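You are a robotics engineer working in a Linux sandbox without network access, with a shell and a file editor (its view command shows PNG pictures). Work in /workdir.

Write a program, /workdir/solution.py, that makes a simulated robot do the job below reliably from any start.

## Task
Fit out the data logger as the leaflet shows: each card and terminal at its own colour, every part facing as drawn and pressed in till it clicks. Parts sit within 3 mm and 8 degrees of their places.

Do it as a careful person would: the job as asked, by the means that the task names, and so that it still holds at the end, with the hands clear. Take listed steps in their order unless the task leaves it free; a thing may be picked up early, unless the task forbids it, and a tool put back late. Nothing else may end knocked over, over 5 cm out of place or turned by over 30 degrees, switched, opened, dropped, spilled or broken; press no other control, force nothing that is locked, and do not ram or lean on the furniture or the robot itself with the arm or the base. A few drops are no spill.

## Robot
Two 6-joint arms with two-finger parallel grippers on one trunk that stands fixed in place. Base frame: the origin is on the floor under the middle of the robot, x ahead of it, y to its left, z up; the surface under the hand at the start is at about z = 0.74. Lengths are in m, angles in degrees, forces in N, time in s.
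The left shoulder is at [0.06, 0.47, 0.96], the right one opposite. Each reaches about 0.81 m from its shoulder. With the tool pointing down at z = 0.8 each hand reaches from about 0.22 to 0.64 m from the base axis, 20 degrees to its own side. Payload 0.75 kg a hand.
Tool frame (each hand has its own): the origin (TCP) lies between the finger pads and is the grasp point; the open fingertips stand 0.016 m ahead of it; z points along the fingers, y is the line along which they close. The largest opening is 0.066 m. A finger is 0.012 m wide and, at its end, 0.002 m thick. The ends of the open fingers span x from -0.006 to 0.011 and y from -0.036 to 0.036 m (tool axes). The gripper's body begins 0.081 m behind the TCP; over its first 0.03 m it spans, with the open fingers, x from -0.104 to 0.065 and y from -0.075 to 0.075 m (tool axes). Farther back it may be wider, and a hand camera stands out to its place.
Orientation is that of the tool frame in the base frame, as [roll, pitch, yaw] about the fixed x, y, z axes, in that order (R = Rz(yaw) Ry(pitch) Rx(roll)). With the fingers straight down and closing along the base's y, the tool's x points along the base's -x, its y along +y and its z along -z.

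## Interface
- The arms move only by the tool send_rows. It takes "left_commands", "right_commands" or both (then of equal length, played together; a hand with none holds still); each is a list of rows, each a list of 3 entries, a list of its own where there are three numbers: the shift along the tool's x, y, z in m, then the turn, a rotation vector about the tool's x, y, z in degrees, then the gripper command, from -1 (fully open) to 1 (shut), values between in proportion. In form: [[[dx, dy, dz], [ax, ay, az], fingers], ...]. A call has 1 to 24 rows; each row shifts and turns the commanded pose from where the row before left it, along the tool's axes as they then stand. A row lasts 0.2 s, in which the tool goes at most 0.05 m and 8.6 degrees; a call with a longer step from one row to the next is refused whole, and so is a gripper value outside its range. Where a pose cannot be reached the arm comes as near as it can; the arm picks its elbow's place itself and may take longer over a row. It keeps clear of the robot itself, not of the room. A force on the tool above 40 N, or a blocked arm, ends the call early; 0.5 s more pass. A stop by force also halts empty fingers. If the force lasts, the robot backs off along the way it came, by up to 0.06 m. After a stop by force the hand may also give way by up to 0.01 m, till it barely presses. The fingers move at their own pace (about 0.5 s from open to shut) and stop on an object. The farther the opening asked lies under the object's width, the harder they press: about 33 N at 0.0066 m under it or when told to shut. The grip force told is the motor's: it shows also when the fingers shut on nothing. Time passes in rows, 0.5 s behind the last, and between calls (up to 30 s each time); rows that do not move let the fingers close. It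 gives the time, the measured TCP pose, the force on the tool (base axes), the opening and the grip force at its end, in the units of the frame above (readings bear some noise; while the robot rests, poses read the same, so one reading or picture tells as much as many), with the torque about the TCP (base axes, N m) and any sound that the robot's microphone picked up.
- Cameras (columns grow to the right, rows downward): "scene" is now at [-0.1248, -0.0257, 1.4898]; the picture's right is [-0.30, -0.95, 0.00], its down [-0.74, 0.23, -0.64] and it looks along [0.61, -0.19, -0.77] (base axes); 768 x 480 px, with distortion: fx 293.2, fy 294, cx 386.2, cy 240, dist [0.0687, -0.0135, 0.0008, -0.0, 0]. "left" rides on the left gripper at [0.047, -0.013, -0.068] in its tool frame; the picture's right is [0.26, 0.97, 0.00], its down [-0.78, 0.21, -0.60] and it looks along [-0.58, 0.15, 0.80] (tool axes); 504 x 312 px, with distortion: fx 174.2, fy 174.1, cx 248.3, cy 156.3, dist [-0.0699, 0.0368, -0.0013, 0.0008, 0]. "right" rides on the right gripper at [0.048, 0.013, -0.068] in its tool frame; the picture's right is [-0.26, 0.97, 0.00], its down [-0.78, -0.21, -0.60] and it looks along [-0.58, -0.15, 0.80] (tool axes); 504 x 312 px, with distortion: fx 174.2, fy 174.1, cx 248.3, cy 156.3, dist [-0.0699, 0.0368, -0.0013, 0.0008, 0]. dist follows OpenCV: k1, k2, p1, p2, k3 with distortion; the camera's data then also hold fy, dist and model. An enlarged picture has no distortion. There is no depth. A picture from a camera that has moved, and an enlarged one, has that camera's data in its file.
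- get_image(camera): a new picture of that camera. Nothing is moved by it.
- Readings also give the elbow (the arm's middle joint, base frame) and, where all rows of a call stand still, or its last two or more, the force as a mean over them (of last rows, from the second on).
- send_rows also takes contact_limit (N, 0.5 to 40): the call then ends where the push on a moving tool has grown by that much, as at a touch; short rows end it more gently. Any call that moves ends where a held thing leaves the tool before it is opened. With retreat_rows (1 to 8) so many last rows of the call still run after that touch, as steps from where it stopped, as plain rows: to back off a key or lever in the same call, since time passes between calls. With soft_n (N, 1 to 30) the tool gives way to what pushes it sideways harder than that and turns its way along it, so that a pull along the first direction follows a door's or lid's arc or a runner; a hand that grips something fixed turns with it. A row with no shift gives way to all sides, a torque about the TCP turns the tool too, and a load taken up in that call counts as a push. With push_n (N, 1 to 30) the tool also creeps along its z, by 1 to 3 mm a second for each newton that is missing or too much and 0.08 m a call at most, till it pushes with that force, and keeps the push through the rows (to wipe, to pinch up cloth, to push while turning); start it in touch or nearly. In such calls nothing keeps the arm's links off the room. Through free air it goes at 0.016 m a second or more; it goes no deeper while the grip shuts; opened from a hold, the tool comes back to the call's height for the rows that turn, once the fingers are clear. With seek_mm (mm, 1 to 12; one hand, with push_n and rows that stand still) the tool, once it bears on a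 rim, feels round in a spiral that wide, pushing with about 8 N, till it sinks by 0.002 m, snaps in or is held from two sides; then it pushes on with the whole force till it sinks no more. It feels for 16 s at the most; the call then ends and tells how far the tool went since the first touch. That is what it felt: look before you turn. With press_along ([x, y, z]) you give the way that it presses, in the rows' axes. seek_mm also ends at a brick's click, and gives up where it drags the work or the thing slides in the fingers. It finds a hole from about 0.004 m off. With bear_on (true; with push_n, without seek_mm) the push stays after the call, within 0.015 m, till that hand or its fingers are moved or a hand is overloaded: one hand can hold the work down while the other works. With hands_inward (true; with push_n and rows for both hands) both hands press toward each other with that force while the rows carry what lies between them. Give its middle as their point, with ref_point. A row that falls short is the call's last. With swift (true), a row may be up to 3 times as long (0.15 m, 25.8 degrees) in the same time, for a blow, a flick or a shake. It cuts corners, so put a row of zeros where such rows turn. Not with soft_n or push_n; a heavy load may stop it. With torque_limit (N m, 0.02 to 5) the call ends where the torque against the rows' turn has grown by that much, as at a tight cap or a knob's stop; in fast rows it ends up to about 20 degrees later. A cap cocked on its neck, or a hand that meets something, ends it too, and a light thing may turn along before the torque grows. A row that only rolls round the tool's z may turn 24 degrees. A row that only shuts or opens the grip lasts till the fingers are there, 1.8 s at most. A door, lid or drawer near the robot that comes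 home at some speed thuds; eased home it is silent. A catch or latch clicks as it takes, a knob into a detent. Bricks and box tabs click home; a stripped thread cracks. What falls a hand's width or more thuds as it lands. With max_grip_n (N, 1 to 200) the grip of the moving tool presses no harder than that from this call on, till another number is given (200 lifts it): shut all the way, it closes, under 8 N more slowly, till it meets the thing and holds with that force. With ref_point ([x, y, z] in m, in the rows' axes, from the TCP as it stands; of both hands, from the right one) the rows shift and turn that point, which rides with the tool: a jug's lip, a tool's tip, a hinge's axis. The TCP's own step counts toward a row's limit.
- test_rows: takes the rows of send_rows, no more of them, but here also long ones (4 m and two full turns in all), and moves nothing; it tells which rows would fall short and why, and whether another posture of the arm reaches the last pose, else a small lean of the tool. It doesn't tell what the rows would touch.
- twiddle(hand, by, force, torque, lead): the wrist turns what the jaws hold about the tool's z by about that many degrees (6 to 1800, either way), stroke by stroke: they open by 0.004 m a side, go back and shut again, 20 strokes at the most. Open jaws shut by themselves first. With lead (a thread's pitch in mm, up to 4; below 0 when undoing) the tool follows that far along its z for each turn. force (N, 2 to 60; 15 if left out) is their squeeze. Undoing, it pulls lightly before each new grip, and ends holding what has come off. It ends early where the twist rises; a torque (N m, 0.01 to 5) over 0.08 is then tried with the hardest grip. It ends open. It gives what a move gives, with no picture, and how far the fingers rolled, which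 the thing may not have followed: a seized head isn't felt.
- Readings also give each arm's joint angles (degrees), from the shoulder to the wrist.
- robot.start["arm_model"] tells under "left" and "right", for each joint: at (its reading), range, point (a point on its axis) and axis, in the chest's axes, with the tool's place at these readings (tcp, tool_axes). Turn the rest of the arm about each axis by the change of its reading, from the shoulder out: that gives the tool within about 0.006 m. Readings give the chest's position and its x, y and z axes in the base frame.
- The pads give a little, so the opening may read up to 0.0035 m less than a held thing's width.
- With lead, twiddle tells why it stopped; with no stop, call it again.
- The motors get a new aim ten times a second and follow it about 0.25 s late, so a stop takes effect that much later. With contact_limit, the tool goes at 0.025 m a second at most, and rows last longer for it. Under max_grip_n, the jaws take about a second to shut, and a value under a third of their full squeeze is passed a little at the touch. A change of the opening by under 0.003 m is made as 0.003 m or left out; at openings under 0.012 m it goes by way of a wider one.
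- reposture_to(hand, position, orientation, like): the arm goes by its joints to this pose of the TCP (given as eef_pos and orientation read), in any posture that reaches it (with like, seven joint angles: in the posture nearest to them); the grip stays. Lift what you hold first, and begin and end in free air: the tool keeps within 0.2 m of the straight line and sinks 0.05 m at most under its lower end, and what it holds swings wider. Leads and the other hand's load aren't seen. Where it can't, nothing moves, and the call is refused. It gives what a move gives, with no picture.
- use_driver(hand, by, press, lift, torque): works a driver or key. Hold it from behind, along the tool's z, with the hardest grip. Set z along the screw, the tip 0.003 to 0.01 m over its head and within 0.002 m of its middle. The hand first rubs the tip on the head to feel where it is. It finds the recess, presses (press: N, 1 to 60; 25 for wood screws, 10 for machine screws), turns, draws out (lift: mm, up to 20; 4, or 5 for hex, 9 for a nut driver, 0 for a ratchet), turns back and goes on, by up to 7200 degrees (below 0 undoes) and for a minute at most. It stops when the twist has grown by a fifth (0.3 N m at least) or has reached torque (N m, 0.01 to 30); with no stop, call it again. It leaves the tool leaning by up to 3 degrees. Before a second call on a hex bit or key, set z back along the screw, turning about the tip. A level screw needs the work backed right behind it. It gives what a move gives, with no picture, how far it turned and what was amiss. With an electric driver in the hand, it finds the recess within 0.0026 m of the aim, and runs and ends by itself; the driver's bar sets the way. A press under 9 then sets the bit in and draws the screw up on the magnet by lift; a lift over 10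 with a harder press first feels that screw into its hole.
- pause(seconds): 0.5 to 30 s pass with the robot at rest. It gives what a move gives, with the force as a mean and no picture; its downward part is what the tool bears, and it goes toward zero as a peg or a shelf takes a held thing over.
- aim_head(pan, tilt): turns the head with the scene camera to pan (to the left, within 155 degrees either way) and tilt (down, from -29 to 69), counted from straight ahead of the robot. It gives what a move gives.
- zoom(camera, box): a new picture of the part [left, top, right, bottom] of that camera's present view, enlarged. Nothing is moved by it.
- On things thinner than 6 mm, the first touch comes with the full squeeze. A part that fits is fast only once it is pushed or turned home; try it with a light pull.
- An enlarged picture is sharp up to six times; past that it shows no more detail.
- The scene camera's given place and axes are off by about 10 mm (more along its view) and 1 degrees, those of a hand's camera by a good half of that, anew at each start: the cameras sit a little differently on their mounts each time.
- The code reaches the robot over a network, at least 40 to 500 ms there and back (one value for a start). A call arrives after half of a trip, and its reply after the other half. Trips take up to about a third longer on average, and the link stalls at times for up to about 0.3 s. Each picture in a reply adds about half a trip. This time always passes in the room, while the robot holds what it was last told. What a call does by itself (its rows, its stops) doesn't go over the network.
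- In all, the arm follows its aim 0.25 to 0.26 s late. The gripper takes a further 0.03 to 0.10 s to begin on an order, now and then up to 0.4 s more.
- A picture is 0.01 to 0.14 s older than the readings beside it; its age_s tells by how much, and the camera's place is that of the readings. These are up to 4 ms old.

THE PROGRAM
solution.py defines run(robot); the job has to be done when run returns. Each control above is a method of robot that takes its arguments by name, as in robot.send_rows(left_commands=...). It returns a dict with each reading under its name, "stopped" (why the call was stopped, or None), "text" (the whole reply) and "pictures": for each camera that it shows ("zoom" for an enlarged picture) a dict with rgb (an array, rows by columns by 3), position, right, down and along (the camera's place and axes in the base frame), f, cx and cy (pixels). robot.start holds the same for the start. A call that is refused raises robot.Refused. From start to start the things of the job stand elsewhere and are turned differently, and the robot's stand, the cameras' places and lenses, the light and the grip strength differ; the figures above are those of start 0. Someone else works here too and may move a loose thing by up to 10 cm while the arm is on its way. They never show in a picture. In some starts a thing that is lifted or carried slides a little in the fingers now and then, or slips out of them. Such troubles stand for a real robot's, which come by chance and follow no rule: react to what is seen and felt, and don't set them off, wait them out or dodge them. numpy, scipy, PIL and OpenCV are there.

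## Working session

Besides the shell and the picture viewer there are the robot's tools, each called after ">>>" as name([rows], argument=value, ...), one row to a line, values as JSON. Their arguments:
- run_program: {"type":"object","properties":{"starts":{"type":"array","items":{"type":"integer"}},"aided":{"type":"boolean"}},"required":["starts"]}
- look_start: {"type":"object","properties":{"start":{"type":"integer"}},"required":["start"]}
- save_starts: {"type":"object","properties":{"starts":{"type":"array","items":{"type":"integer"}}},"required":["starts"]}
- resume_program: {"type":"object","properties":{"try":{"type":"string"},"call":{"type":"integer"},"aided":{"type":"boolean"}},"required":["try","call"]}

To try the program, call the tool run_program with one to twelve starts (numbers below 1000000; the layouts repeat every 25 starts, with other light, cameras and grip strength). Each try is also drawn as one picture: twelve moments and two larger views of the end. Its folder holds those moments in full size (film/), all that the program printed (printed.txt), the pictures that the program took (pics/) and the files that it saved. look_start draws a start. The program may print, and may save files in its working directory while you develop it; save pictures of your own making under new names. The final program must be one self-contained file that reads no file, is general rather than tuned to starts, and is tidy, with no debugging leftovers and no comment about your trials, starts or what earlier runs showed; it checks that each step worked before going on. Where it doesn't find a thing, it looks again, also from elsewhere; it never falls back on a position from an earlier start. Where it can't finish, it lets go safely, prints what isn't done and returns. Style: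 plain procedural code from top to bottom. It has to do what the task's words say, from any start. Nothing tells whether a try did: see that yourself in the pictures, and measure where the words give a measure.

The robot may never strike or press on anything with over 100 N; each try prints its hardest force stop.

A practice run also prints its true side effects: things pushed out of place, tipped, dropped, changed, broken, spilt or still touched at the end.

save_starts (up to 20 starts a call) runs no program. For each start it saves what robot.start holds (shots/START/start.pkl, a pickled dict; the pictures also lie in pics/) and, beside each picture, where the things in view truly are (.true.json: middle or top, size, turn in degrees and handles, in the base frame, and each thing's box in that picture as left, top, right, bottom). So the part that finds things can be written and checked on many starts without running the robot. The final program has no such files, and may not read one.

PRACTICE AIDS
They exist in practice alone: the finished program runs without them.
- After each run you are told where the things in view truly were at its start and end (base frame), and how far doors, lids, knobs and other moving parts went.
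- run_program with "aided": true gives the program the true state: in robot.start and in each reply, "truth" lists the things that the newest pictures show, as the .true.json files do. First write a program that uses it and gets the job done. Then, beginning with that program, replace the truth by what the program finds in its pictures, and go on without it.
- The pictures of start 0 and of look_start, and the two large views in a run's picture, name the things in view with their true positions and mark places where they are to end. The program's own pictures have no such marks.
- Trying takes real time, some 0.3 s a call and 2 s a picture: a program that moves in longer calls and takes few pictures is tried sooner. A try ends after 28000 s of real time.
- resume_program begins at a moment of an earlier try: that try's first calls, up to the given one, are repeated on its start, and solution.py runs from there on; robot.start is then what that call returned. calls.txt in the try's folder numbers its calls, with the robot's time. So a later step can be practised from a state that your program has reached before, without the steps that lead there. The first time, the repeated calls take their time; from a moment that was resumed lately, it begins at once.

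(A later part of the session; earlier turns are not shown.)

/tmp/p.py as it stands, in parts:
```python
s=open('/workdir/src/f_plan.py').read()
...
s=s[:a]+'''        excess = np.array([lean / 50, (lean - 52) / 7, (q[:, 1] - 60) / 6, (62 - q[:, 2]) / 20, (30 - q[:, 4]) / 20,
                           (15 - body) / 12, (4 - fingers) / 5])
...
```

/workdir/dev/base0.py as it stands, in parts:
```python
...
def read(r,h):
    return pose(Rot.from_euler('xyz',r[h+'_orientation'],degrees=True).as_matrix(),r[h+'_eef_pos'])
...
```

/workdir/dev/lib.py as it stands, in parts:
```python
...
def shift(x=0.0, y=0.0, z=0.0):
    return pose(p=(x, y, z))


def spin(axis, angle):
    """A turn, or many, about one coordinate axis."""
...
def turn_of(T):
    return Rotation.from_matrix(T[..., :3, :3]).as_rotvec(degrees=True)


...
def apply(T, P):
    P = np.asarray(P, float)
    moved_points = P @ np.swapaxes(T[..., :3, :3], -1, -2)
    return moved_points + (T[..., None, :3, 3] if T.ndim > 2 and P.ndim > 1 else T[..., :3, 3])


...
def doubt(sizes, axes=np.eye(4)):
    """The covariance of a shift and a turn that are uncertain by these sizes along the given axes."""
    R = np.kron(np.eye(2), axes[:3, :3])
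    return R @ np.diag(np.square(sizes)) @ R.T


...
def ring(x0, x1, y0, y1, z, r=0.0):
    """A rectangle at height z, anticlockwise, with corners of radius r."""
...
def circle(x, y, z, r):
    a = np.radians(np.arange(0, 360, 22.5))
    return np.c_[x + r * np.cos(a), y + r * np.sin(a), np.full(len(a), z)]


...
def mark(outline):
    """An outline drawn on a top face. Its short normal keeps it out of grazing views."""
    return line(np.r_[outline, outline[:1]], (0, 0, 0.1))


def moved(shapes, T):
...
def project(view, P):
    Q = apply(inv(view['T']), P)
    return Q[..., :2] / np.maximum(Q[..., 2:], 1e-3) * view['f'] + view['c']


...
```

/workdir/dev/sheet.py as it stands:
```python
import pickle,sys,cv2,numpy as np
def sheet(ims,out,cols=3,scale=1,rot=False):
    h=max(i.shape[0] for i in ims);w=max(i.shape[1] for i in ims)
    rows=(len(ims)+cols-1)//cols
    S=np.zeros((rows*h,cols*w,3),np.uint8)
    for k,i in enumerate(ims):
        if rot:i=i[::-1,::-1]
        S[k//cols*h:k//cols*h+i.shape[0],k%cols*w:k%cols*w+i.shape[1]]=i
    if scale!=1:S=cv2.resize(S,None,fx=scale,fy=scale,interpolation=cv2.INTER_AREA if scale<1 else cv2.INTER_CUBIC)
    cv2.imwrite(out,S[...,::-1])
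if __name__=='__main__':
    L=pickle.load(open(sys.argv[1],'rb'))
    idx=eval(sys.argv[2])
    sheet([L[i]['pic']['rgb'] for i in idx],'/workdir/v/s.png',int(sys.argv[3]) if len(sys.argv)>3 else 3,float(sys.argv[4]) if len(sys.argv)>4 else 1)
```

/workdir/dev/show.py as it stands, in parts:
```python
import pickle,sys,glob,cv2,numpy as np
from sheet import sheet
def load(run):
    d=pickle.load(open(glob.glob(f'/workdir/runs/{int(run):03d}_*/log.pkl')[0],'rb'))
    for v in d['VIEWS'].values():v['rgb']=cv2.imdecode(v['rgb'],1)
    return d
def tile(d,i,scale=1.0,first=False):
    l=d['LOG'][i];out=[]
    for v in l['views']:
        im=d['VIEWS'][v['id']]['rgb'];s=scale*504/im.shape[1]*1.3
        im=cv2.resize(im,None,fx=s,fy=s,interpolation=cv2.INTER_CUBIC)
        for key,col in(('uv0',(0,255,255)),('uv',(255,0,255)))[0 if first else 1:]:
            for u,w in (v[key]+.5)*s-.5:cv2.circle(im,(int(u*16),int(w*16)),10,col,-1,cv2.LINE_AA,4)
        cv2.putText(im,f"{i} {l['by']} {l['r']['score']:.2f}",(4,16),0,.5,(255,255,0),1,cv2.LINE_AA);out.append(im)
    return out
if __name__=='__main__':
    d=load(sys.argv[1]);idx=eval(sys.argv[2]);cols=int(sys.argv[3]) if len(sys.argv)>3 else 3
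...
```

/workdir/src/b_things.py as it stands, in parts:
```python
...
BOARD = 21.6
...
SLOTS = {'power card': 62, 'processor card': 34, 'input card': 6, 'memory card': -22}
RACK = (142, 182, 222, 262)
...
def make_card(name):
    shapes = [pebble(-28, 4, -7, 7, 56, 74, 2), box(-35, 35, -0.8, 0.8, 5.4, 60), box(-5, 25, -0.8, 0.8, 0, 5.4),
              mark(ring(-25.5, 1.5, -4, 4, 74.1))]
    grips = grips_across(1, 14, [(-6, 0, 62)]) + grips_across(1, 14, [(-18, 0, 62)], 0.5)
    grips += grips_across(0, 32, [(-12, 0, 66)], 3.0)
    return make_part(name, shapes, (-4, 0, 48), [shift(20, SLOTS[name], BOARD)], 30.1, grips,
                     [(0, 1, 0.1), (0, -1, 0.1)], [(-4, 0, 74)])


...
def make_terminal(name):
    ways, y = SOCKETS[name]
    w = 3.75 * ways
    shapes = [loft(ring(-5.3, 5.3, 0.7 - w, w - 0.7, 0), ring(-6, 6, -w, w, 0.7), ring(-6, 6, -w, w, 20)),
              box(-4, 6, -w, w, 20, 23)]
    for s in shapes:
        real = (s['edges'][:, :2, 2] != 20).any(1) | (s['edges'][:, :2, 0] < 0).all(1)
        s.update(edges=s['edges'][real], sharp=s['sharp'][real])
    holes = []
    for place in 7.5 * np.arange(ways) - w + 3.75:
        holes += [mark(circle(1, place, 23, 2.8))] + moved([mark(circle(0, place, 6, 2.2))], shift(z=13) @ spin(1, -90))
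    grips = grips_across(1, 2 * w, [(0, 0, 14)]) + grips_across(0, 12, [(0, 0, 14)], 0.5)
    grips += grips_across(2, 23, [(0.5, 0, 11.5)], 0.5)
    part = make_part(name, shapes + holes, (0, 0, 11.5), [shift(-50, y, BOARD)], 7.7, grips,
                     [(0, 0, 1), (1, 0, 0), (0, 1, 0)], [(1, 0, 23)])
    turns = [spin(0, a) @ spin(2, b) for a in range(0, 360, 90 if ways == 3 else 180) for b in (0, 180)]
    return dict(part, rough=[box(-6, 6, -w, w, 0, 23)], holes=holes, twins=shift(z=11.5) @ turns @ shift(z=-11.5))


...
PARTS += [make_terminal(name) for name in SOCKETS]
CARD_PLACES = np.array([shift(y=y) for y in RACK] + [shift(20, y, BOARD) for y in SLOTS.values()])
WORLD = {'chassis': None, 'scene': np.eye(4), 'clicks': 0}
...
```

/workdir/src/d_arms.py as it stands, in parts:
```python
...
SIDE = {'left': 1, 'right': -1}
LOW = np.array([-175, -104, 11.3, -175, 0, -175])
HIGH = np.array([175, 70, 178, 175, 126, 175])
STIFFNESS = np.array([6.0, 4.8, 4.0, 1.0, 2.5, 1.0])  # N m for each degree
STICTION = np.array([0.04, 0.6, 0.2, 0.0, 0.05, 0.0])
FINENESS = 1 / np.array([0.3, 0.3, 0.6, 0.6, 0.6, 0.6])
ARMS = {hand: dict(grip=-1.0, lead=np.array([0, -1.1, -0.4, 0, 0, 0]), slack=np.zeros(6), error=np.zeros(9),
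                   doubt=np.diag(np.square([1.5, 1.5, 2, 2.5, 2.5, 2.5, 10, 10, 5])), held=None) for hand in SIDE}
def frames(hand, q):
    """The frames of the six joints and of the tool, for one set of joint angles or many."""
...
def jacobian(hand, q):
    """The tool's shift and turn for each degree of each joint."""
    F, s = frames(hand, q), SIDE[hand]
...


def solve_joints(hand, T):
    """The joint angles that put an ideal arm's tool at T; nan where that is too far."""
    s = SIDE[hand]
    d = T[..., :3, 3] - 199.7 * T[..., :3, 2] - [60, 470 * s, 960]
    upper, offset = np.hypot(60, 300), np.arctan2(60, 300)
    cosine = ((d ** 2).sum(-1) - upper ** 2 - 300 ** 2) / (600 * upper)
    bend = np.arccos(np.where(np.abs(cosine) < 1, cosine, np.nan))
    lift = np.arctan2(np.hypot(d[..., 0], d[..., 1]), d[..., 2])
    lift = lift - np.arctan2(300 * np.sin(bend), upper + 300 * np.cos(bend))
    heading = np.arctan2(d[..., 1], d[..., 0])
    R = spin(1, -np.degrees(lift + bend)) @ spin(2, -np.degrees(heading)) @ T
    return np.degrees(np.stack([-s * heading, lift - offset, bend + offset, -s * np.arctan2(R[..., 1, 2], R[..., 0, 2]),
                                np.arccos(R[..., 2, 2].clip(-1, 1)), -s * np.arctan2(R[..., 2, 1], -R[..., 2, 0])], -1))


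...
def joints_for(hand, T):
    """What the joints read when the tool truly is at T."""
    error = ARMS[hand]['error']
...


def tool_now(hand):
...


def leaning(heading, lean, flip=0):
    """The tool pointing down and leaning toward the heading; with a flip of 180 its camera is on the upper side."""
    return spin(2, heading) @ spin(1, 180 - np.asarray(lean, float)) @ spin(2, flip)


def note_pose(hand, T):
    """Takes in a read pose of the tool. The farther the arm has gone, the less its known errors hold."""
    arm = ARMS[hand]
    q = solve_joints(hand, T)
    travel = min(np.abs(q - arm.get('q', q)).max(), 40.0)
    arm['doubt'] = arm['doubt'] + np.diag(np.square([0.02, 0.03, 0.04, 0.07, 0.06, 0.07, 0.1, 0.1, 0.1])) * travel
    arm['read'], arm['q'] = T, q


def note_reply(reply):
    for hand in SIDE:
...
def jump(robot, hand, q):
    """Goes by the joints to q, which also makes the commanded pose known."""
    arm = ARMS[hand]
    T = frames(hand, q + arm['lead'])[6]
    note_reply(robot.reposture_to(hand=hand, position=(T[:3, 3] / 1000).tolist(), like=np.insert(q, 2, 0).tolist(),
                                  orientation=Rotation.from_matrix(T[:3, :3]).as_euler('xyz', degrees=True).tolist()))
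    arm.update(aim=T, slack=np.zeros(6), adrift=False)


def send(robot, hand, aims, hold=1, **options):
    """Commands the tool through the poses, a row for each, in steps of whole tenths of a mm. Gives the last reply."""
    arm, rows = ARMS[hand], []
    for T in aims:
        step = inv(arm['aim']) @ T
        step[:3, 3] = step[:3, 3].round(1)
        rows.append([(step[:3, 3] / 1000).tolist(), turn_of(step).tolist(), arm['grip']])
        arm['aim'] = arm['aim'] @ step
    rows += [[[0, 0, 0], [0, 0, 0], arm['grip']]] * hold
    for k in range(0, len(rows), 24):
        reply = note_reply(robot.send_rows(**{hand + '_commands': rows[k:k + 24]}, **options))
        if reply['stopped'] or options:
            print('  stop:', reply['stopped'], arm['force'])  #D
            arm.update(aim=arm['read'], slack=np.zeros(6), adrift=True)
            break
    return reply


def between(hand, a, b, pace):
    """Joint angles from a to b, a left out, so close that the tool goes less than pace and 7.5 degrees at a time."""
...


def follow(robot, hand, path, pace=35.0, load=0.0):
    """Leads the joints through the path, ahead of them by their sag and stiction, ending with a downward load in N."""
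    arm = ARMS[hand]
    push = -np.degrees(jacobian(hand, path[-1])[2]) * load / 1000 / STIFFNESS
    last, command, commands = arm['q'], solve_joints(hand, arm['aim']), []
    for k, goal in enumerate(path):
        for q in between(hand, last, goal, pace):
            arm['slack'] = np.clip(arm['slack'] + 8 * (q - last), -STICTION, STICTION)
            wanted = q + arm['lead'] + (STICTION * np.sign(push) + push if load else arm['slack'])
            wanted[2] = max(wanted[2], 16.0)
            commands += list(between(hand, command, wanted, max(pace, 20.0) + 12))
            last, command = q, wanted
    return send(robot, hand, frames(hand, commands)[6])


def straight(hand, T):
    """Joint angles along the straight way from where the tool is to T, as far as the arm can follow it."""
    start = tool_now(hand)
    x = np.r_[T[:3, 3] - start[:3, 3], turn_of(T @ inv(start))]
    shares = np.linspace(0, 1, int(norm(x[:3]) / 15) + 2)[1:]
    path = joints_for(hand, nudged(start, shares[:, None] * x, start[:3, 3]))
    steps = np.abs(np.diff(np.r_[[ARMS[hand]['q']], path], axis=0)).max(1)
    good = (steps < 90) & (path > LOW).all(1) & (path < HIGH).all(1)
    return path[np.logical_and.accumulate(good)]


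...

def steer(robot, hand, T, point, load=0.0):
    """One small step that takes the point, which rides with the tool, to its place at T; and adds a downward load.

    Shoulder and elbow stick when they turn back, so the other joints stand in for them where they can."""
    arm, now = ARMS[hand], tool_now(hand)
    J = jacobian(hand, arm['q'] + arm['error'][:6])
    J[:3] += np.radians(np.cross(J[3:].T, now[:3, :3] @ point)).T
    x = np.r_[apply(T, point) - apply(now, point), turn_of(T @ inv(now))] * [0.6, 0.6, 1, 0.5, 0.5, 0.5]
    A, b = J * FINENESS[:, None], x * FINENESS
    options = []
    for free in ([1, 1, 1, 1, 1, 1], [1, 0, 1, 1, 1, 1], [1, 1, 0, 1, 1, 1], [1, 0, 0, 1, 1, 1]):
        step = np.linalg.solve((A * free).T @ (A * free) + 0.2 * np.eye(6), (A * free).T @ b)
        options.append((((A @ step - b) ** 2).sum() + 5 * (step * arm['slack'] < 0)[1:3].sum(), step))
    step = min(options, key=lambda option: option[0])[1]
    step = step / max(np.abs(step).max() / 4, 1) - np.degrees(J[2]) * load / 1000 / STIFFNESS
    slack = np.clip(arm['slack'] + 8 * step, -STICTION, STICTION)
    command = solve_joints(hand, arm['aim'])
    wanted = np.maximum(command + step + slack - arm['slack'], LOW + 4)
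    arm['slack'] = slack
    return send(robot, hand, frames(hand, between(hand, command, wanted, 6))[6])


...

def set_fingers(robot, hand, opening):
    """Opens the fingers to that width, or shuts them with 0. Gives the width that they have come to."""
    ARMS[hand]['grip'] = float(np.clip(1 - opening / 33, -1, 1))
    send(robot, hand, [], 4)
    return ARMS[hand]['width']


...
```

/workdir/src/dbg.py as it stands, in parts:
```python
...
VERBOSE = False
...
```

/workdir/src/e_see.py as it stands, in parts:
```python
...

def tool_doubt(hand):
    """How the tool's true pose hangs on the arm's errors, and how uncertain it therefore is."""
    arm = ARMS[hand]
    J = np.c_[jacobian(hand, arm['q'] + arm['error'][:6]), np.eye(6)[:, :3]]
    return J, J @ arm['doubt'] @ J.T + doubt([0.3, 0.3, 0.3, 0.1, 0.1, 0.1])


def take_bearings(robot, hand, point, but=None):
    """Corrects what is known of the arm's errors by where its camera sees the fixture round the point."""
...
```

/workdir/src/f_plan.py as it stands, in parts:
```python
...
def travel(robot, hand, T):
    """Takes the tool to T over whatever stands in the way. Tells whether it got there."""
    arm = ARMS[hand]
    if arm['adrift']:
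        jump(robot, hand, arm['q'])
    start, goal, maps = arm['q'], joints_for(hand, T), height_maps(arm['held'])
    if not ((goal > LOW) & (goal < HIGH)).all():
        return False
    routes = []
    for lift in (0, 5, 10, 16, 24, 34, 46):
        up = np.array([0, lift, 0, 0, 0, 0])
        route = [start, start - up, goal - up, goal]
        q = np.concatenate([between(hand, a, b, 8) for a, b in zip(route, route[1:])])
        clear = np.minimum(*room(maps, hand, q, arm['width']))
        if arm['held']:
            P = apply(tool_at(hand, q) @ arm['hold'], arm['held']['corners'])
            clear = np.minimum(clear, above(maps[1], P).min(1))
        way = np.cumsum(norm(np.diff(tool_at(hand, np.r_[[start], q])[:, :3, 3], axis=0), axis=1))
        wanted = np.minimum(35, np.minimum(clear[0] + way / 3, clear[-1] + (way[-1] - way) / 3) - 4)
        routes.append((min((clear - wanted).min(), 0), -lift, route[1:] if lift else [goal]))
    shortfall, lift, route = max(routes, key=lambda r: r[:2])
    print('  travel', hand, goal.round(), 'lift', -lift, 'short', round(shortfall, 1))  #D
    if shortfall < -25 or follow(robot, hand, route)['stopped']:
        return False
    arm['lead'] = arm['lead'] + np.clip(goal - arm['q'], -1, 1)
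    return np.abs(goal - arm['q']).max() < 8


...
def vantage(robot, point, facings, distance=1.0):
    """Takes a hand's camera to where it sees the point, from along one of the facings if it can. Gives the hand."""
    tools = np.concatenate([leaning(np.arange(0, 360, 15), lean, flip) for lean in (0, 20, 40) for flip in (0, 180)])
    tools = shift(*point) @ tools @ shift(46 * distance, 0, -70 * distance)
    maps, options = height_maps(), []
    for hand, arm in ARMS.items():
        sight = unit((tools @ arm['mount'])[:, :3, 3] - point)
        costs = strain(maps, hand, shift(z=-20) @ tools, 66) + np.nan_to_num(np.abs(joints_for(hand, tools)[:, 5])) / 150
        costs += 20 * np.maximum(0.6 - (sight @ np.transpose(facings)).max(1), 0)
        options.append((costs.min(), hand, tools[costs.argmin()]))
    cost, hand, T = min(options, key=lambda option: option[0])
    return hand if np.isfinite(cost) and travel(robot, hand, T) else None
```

View /workdir/v/s.png

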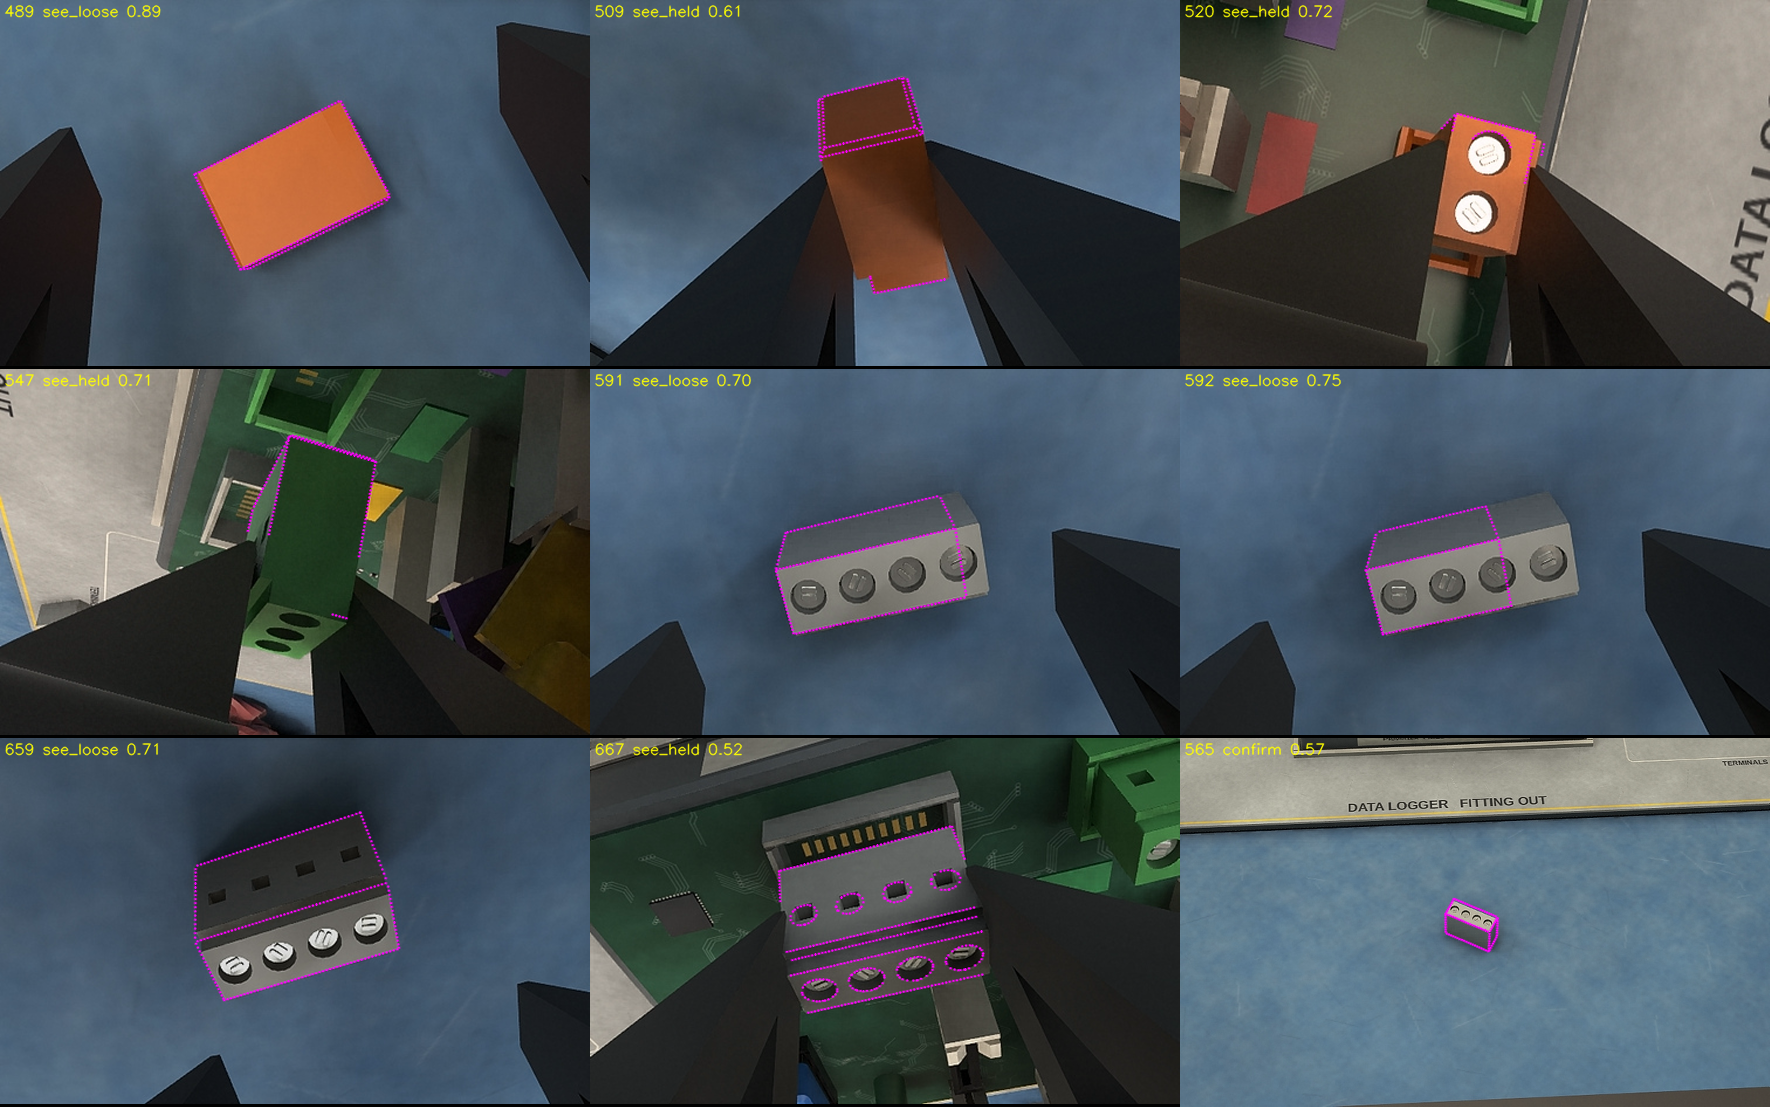

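```bash
cd /workdir/dev; python3 - <<'E'
from show import *
d=load(21)
for i in range(68,96):
    l=d['LOG'][i];print(i,l['by'],l['T'][:3,3].round(1),l['r']['T'][:3,3].round(1),round(l['r']['score'],2),[v['id'] for v in l['views']])
E
python3 show.py 21 "[69,71,73,75]" 2 1.3
```

```text
68 take_bearings [544.1 -52.3 748. ] [544.  -52.8 748.1] 0.56 [27]
69 see_held [561.  -19.7 788.9] [564.  -18.1 790.5] 0.68 [28]
70 confirm [564.  -18.1 790.5] [565.1 -23.7 792.4] 0.32 [29]
71 confirm [565.1 -23.7 792.4] [567.2 -25.7 793.5] 0.32 [29]
72 confirm [ 486.5 -108.9  745.2] [ 486.5 -108.9  745.2] 0.0 [32]
73 confirm [ 486.5 -108.9  745.2] [ 486.5 -108.9  745.2] 0.0 [32]
74 confirm [525.9 -12.4 745.2] [525.9 -12.4 745.2] 0.0 [32]
75 confirm [525.9 -12.4 745.2] [525.9 -12.4 745.2] 0.0 [32]
76 confirm [489.5 -36.5 745.2] [489.5 -36.5 745.2] 0.0 [32]
77 confirm [489.5 -36.5 745.2] [489.5 -36.5 745.2] 0.0 [32]
78 confirm [ 530.2 -137.6  745.2] [ 530.2 -137.6  745.2] 0.0 [32]
79 confirm [ 530.2 -137.6  745.2] [ 530.2 -137.6  745.2] 0.0 [32]
80 confirm [481.8 -43.9 745.2] [484.2 -42.5 746.7] 0.2 [32]
81 confirm [484.2 -42.5 746.7] [483.9 -44.7 753.3] 0.41 [32]
82 confirm [475.8 -84.4 745.2] [475.8 -84.4 745.2] 0.0 [32]
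83 confirm [475.8 -84.4 745.2] [475.8 -84.4 745.2] 0.0 [32]
84 confirm [ 503.1 -128.7  745.2] [ 503.1 -128.7  745.2] 0.0 [32]
85 confirm [ 503.1 -128.7  745.2] [ 503.1 -128.7  745.2] 0.0 [32]
86 confirm [591.3 -51.  745.2] [591.3 -51.  745.2] 0.0 [32]
87 confirm [591.3 -51.  745.2] [591.3 -51.  745.2] 0.0 [32]
88 confirm [582.5 -39.2 745.2] [582.5 -39.2 745.2] 0.0 [32]
89 confirm [582.5 -39.2 745.2] [582.5 -39.2 745.2] 0.0 [32]
90 confirm [474.2 -62.1 745.2] [474.2 -61.8 745.2] 0.85 [32]
91 confirm [474.2 -61.8 745.2] [474.1 -62.9 745.3] 0.79 [32]
92 confirm [597.6 -84.5 745.2] [597.6 -84.5 745.2] 0.0 [32]
93 confirm [597.6 -84.5 745.2] [597.6 -84.5 745.2] 0.0 [32]
94 confirm [545.4  90.8 748.3] [545.4  90.9 748.5] 0.6 [33]
95 confirm [545.4  90.9 748.5] [545.9  90.8 748.6] 0.62 [33]
```

View /workdir/v/s.png

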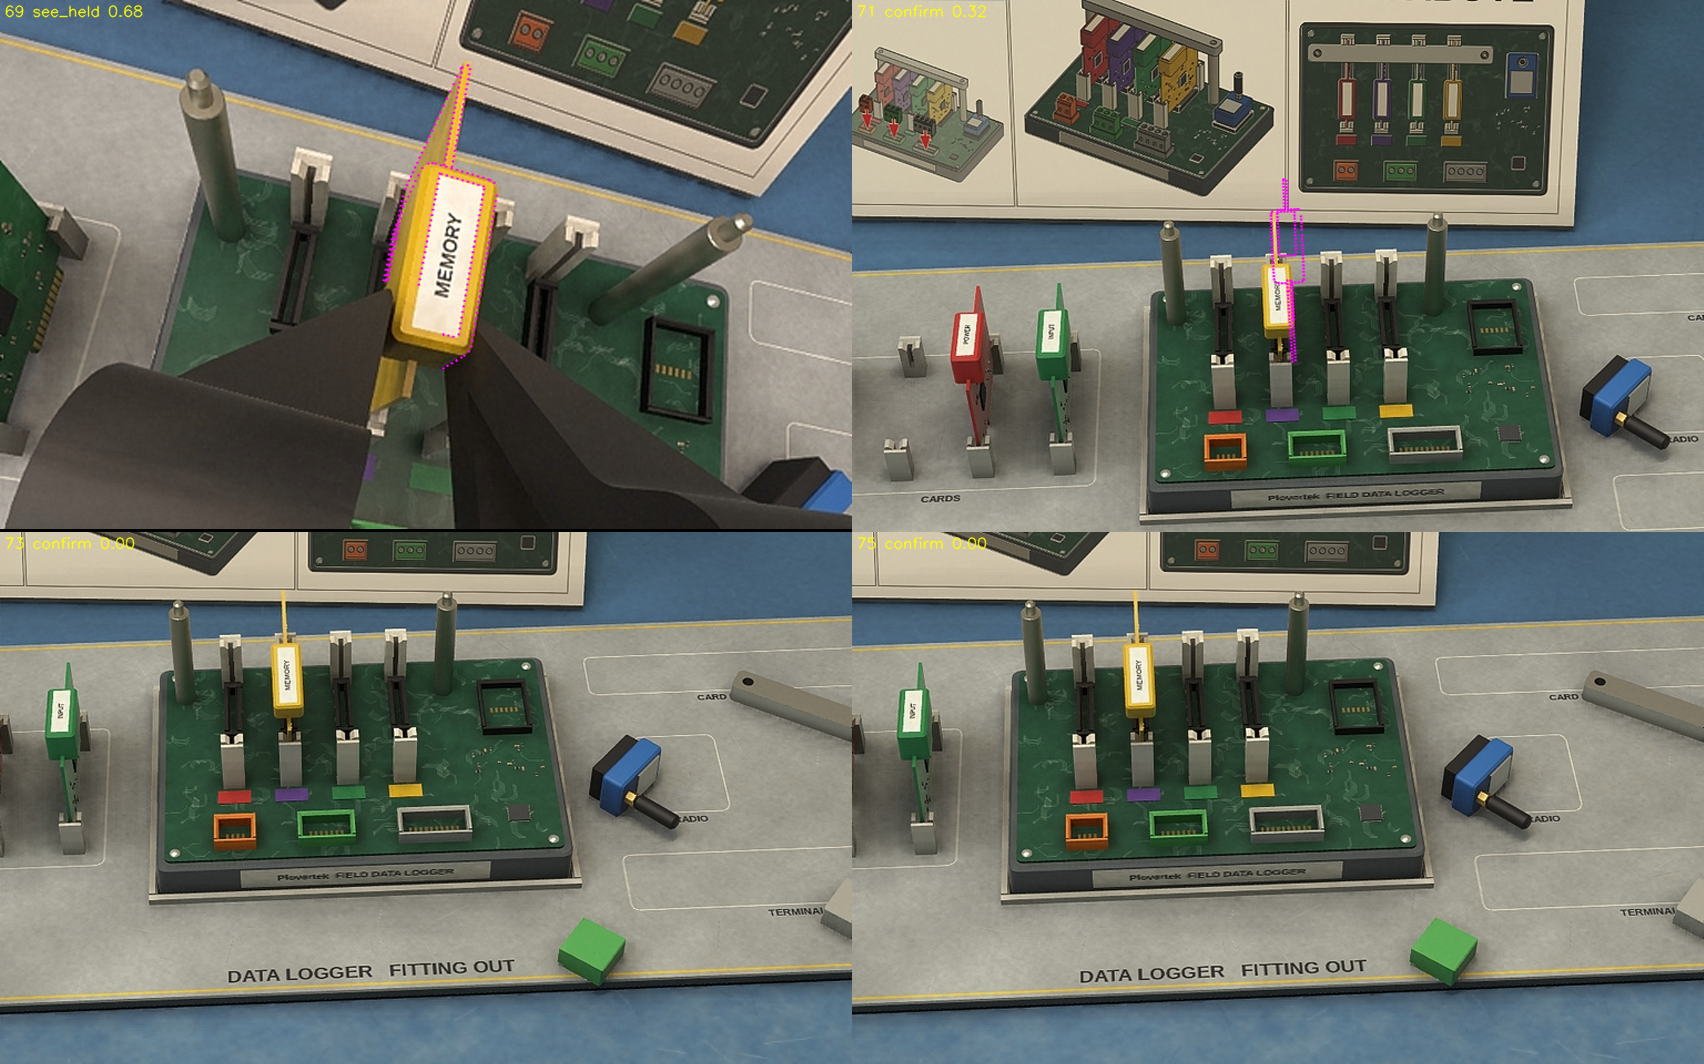

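```bash
cd /workdir/dev; cat > r1.py <<'E'
from show import *
from lib import *
d=load(21)
def rect(i,origin,ax,ay,ext,T=None,s=14):
    l=d['LOG'][i];v=l['views'][0];V=d['VIEWS'][v['id']]
    view=dict(T=v['T'],f=V['f'],c=np.array([V['cx'],V['cy']]))
    a=np.arange(ext[0],ext[1],1/s);b=np.arange(ext[3],ext[2],-1/s)
    A,B=np.meshgrid(a,b);P=np.array(origin)+A[...,None]*ax+B[...,None]*ay
    uv=project(view,apply(l['r']['T'],P.reshape(-1,3))).reshape(A.shape+(2,)).astype(np.float32)
    im=cv2.remap(V['rgb'],uv,None,cv2.INTER_CUBIC)
    im=np.clip(255*(im/255.)**0.7,0,255).astype(np.uint8)
    for x in range(int(ext[0]),int(ext[1])):
        for y in range(int(ext[2]),int(ext[3])):
            cv2.circle(im,(int((x-ext[0])*s),int((ext[3]-y)*s)),2 if x%5==0 and y%5==0 else 0,(255,0,255) if x or y else (0,255,0),-1)
    return cv2.copyMakeBorder(im,0,420-im.shape[0],0,560-im.shape[1],0)
X,Y,Z=np.eye(3)
sheet([rect(667,(-6,0,0),Y,Z,(-18,18,-3,26)),rect(670,(-6,0,0),Y,Z,(-18,18,-3,26)),rect(667,(0,0,23),Y,X,(-18,18,-10,10)),
 rect(61,(0,0,74),X,Y,(-32,7,-10,10)),rect(114,(0,0,74),X,Y,(-32,7,-10,10)),rect(160,(0,0,74),X,Y,(-32,7,-10,10))],'/workdir/v/s.png',3)
E
python3 r1.py
```

```text
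(no output)
```

View /workdir/v/s.png

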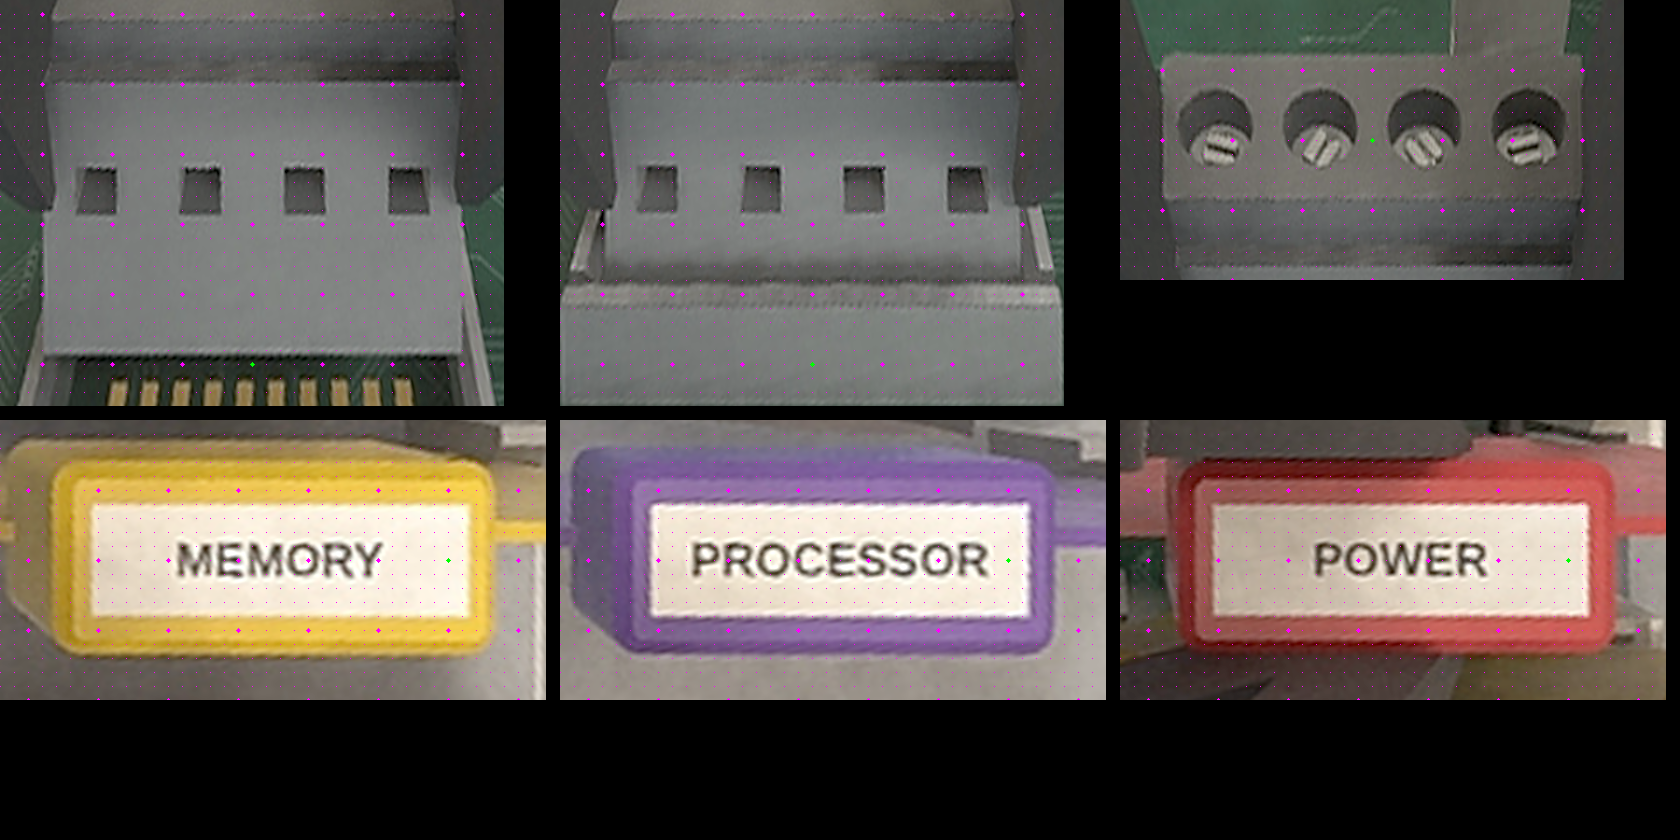

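```bash
cd /workdir/src; python3 - <<'E'
import re
def sub(f,a,b,n=1):
    s=open(f).read(); assert s.count(a)>=1,(f,a); open(f,'w').write(s.replace(a,b) if n==0 else s.replace(a,b,n))
# things
sub('b_things.py',"""        holes += [mark(circle(1, place, 23, 2.8))] + moved([mark(circle(0, place, 6, 2.2))], shift(z=13) @ spin(1, -90))
""","""        holes += [mark(circle(1, place, 23, 2.65))] + moved([mark(ring(10.8, 14.1, place - 1.5, place + 1.5, 6))], spin(1, -90))
""")
sub('b_things.py',"[shift(20, SLOTS[name], BOARD)], 30.1, grips","[shift(20, SLOTS[name], BOARD)], 24.7, grips")
sub('b_things.py',"CARD_PLACES = np.array([shift(y=y) for y in RACK] + [shift(20, y, BOARD) for y in SLOTS.values()])",
 "CARD_PLACES = np.array([shift(y=y) for y in RACK] + [shift(20, y, BOARD + 6) for y in SLOTS.values()])  # unclicked")
# arms
sub('d_arms.py',"LOW = np.array([-175, -104, 11.3, -175, 0, -175])","LOW = np.array([-175, -104, 12, -175, 0, -175])")
sub('d_arms.py',"""; nan where that is too far.""","""; where that is too far, the arm is stretched.""")
sub('d_arms.py',"bend = np.arccos(np.where(np.abs(cosine) < 1, cosine, np.nan))","bend = np.arccos(cosine.clip(-1, 1))")
sub('d_arms.py',"""    arm['doubt'] = arm['doubt'] + np.diag(np.square([0.02, 0.03, 0.04, 0.07, 0.06, 0.07, 0.1, 0.1, 0.1])) * travel
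    arm['read'], arm['q'] = T, q
""","""    arm['read'], arm['q'] = T, q
    if np.trace(tool_doubt(hand)[1][:3, :3]) < 36:
        arm['doubt'] = arm['doubt'] + np.diag(np.square([0.02, 0.03, 0.04, 0.07, 0.06, 0.07, 0.1, 0.1, 0.1])) * travel
""")
td='''def tool_doubt(hand):
    """How the tool's true pose hangs on the arm's errors, and how uncertain it therefore is."""
    arm = ARMS[hand]
    J = np.c_[jacobian(hand, arm['q'] + arm['error'][:6]), np.eye(6)[:, :3]]
    return J, J @ arm['doubt'] @ J.T + doubt([0.3, 0.3, 0.3, 0.1, 0.1, 0.1])


'''
sub('e_see.py',td,'')
sub('d_arms.py',"def leaning(",td+"def leaning(")
s=open('d_arms.py').read()
a=s.index('def steer(');b=s.index('def set_fingers(')
s=s[:a]+'''def steer(robot, hand, T, points):
    """One small step that takes the points, which ride with the tool, toward their places at T.

    Shoulder and elbow stick when they turn back, so the other joints stand in for them where they can."""
    anchor(robot, hand)
    arm, now, middle = ARMS[hand], tool_now(hand), np.mean(points, 0)
    J = jacobian(hand, arm['q'] + arm['error'][:6])
    J[:3] += np.radians(np.cross(J[3:].T, now[:3, :3] @ middle)).T
    x = np.r_[apply(T, middle) - apply(now, middle), turn_of(T @ inv(now))] * [0.6, 0.6, 1, 0.5, 0.5, 0.5]
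    fineness = 1 / np.array([0.3, 0.3, 0.6] + [18 / max(norm(points - middle, axis=1).max(), 30)] * 3)
    A, b = J * fineness[:, None], x * fineness
    options = []
    for free in ([1, 1, 1, 1, 1, 1], [1, 0, 1, 1, 1, 1], [1, 1, 0, 1, 1, 1], [1, 0, 0, 1, 1, 1]):
        step = np.linalg.solve((A * free).T @ (A * free) + 0.2 * np.eye(6), (A * free).T @ b)
        options.append((((A @ step - b) ** 2).sum() + 5 * (step * arm['slack'] < 0)[1:3].sum(), step))
    step = min(options, key=lambda option: option[0])[1]
    step = step / max(np.abs(step).max() / 4, 1)
    slack = np.clip(arm['slack'] + 8 * step, -STICTION, STICTION)
    command = solve_joints(hand, arm['aim'])
    wanted = np.maximum(command + step + slack - arm['slack'], LOW + 4)
    arm['slack'] = slack
    return send(robot, hand, frames(hand, between(hand, command, wanted, 6))[6])


def gap_to(hand, T, points):
    """How far the points that ride with the tool are off their plumb lines at T at worst, and how high the lowest is."""
    gaps = apply(tool_now(hand), points) - apply(T, points)
    return norm(gaps[:, :2], axis=1).max(), gaps[:, 2].min()


def sink(robot, hand, T, points, pace, give=9.0, steered=True):
    """Lowers the points that ride with the tool to their places at T, or till the arm has given way by give mm.

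    Unless it is steered, it goes aside wherever it is pushed. Gives the height that is left."""
    arm, behind = ARMS[hand], 0.0
    for _ in range(50):
        off, high = gap_to(hand, T, points)
        if behind > give or high < 0.7 and (off < 0.7 or high < -1 or not steered):
            break
        step = np.clip(high - steered * off, 0.3, pace)
        if steer(robot, hand, shift(z=high - step) @ T if steered else shift(z=-step) @ tool_now(hand), points)['stopped']:
            break
        gone = high - gap_to(hand, T, points)[1]
        if VERBOSE: print('    sink', np.round(gap_to(hand, T, points), 1), (apply(tool_now(hand), points) - apply(T, points)).mean(0).round(1), turn_of(tool_now(hand) @ inv(T)).round(1), arm['force'], (solve_joints(hand, arm['aim']) - arm['q']).round(1))  #D
        behind = 0.0 if gone > max(step / 2, 0.5) else behind + step - gone
        if steered and not behind:
            arm['lead'] = solve_joints(hand, arm['aim']) - arm['q'] - arm['slack']
    return gap_to(hand, T, points)[1]


'''+s[b:]
s=s.replace("FINENESS = 1 / np.array([0.3, 0.3, 0.6, 0.6, 0.6, 0.6])\n","")
s=s.replace("STIFFNESS = np.array([6.0, 4.8, 4.0, 1.0, 2.5, 1.0])  # N m for each degree\n","")
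a=s.index('def follow(');b=s.index('def straight(')
s=s[:a]+'''def follow(robot, hand, path, pace=35.0):
    """Leads the joints through the path, ahead of them by their sag and stiction."""
    anchor(robot, hand)
    arm = ARMS[hand]
    last, command, commands = arm['q'], solve_joints(hand, arm['aim']), []
    for goal in path:
        for q in between(hand, last, goal, pace):
            arm['slack'] = np.clip(arm['slack'] + 8 * (q - last), -STICTION, STICTION)
            wanted = np.maximum(q + arm['lead'] + arm['slack'], LOW + 4)
            commands += list(between(hand, command, wanted, max(pace, 20.0) + 12))
            last, command = q, wanted
    return send(robot, hand, frames(hand, commands)[6])


'''+s[b:]
s=s.replace('''def send(robot''','''def anchor(robot, hand):
    """After a stop or a push, which leave the commanded pose unknown, commands the arm to stay where it is."""
    if ARMS[hand]['adrift']:
        jump(robot, hand, ARMS[hand]['q'])


def send(robot''',1)
s=s.replace("    T = frames(hand, q + arm['lead'])[6]\n","    T = frames(hand, np.maximum(q + arm['lead'], LOW + 4))[6]\n")
s=s.replace("""    ARMS[hand]['grip'] = float(np.clip(1 - opening / 33, -1, 1))
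""","""    anchor(robot, hand)
    ARMS[hand]['grip'] = float(np.clip(1 - opening / 33, -1, 1))
""")
s=s.replace("            arm.update(aim=arm['read'], slack=np.zeros(6), adrift=True)\n","            arm['adrift'] = True\n")
open('d_arms.py','w').write(s)
sub('f_plan.py',"""    if arm['adrift']:
        jump(robot, hand, arm['q'])
""","")
sub('f_plan.py',"np.nan_to_num(np.abs(joints_for(hand, tools)[:, 5])) / 150","np.abs(joints_for(hand, tools)[:, 5]) / 150")
E
grep -n "LOW" *.py | grep -v "^t"
```

```text
d_arms.py:4:LOW = np.array([-175, -104, 12, -175, 0, -175])
d_arms.py:99:    T = frames(hand, np.maximum(q + arm['lead'], LOW + 4))[6]
d_arms.py:145:            wanted = np.maximum(q + arm['lead'] + arm['slack'], LOW + 4)
d_arms.py:158:    good = (steps < 90) & (path > LOW).all(1) & (path < HIGH).all(1)
d_arms.py:189:    wanted = np.maximum(command + step + slack - arm['slack'], LOW + 4)
f_plan.py:46:    good = (np.minimum(q, high) > LOW + [6, 6, 18, 8, 13, 8]) & (np.maximum(q, high) < HIGH - [8, 3, 8, 8, 8, 8])
f_plan.py:126:    if not ((goal > LOW) & (goal < HIGH)).all():
```

```bash
cd /workdir/dev; cat s2.py ex.py; cat ../src/t3.py
```

```text
from ex import *
from lib import *
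import time
np.set_printoptions(precision=2,suppress=True,linewidth=200)
def setup(r,s):
    d=load(r,s);C=WORLD['chassis']=d['WORLD']['chassis']
    for p in PARTS:p.update(T=None,votes=[],margin=99)
    for p,y in zip(PARTS[:4],(222,142,262,182)):p.update(T=C@shift(y=y),lodged=True)
    cover=moved(standing_shapes()[1:],C)
    for e in d['EXTRA']: e['view']=make_view(d['VIEWS'][e['id']],e['T'],cover+e['cover'])
    vs=[e['view'] for e in d['EXTRA'][:2]]
    g=np.mgrid[-110:100:10,-290:-120:10,0:1].reshape(3,-1).T
    WORLD['grey']=np.median(sample(tint_of(vs[0]['rgb']),project(vs[0],apply(C,g))[None])[0],0)
    return d,vs
SETS=[(20,0),(19,1),(20,2),(20,3),(20,4),(19,5),(20,6),(20,7),(20,8),(20,10)]
if __name__=='__main__':
  R={}
  for r,s in SETS[int(sys.argv[1])::2]:
    d,vs=setup(r,s);e=d['EXTRA'][0]
    for part in [PARTS[k] for k in (5,6,7,4,8)]:
        t=e['truth'][part['name']];p=apply(e['D'],np.array(t['centre'])*1000)
        t0=time.time();out=sorted(scan(part,vs[0])+(scan(part,vs[1]) if part is PARTS[5] else []),key=lambda o:-o[0])
        dist=np.array([norm(apply(T,part['middle'])-p) for m,T in out]);m=np.array([o[0] for o in out])
        bad=np.flatnonzero(dist>25)
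        close=[x['view'] for x in d['EXTRA'] if x['tag']=='scene' and x['name']==part['name']][0]
        tried=[];res=[]
        for mm,T in out[:60]:
            if len(tried)<5 and norm(middle_of(part,T)-p)<25 and all(apart(T,U)>25 for U in tried):
                tried.append(T);res.append(confirm(part,T,close))
        sc,T=max(res,key=lambda r:r[0]);T=rested(part,T,close['T'][:3,3]);T=part['T']=weigh_twins(part,T,close)
        R[s,part['name']]=T,part['votes']
        c=(part['corners'].min(0)+part['corners'].max(0))/2
        print(s,part['name'][:9],'true %.2f'%m[dist<18].max(initial=0),'false %.2f'%m[bad].max(initial=0),np.array([r[0] for r in res]),'err',(apply(T,c)-p).round(1),'top',round(np.degrees(np.arctan2(T[1,2],T[0,2]))-t['yaw']+90)%360,'up',T[2,:3],'m %.1f'%part['margin'],'%.1fs'%(time.time()-t0),flush=True)
        for x in d['EXTRA']:
            if x['tag']=='hand' and x['name']==part['name']:
                turn=min(5,200/np.ptp(part['corners'],axis=0).max())
                f=locate(part['rough'],T,[x['view']],doubt([4,4,4,4,4,turn]),middle_of(part,T),6000)
                T2=weigh_twins(part,f['T'],x['view'])
                print('       hand %.2f'%f['score'],f['x'].round(1),'top',round(np.degrees(np.arctan2(T2[1,2],T2[0,2]))-t['yaw']+90)%360,T2[2,:3],'m %.1f'%part['margin'])
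  pickle.dump(R,open(f's2_{sys.argv[1]}.pkl','wb'))
import pickle,sys,glob,cv2,numpy as np
from sheet import sheet
def load(run,start):
    d=pickle.load(open(f'/workdir/runs/{int(run):03d}_start{start}/log.pkl','rb'))
    for v in d['VIEWS'].values():v['rgb']=cv2.imdecode(v['rgb'],1)
    return d
def crop(im,w,h):
    H,W=im.shape[:2];return im[max(H//2-h//2,0):H//2+h//2,max(W//2-w//2,0):W//2+w//2]
if __name__=='__main__':
    ims=[]
    for s in eval(sys.argv[2]):
        d=load(sys.argv[1],s)
        ims+=[crop(d['VIEWS'][e['id']]['rgb'],380,312) for e in d['EXTRA'] if e['tag']=='hand']
    sheet(ims,'/workdir/v/s.png',5)
def wake(robot):
    note_reply(robot.start)
    LENSES.update(robot.start['pictures'])
    for hand, arm in ARMS.items():
        arm['told'] = inv(arm['read']) @ camera_pose(robot.start['pictures'][hand])
        jump(robot, hand, joints_for(hand, shift(310, 480 * SIDE[hand], 1030) @ leaning(0, 0)))
        find_mount(robot, hand)
    find_chassis(robot)
    for part in PARTS:
        if part['name'] in RACK:
            part.update(T=WORLD['chassis'] @ shift(y=RACK[part['name']]), lodged=True)
    C = WORLD['chassis']
    for hand, s in SIDE.items():
        travel(robot, hand, shift(500, 100 * s, 940) @ leaning(-20 * s, 45, 180))
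        take_bearings(hand, [hand_view(robot, hand, apply(C, (0, 50 * s, 20)), 1.5)])
        park(robot, hand)


def run(robot):
    global EXTRA
    wake(robot)
    C = WORLD['chassis']; EXTRA = []
    truth = {t['name']: t for t in robot.start['truth']}
    D = C @ shift(-543, -truth['logger chassis']['centre'][1] * 1000, -748)
    def keep(tag, view, **k):
        EXTRA.append(dict(tag=tag, id=view['id'], T=view['T'], cover=view['cover'], truth=truth, D=D, **k))
    for y in (-200, 150):
        keep('wide', scene_view(robot, (480, y, 748), 3))
    for part in PARTS[4:]:
        t = truth[part['name']]; p = apply(D, np.array(t['centre']) * 1000)
        keep('scene', scene_view(robot, p, 6), name=part['name'])
        part['T'] = shift(p[0], p[1], t['foot_top_z'][0] * 1000) @ spin(2, t['yaw'] + 90) @ part['rests'][0]
    for part in PARTS[4:]:
        t = truth[part['name']]; p = apply(D, np.array(t['centre']) * 1000)
        hand = 'right' if p[1] < 0 else 'left'
        for a in (0, 90):
            if vantage(robot, hand, p, spin(2, t['yaw'] + a)[:3, 0], 1.7 if part['name'] == 'card retainer' else 1):
                keep('hand', hand_view(robot, hand, p, 4 if part['name'] != 'card retainer' else 2.5), name=part['name'], hand=hand, spread=tool_doubt(hand)[1], pivot=tool_now(hand)[:3, 3])
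        if hand == 'left':
            park(robot, hand)
```

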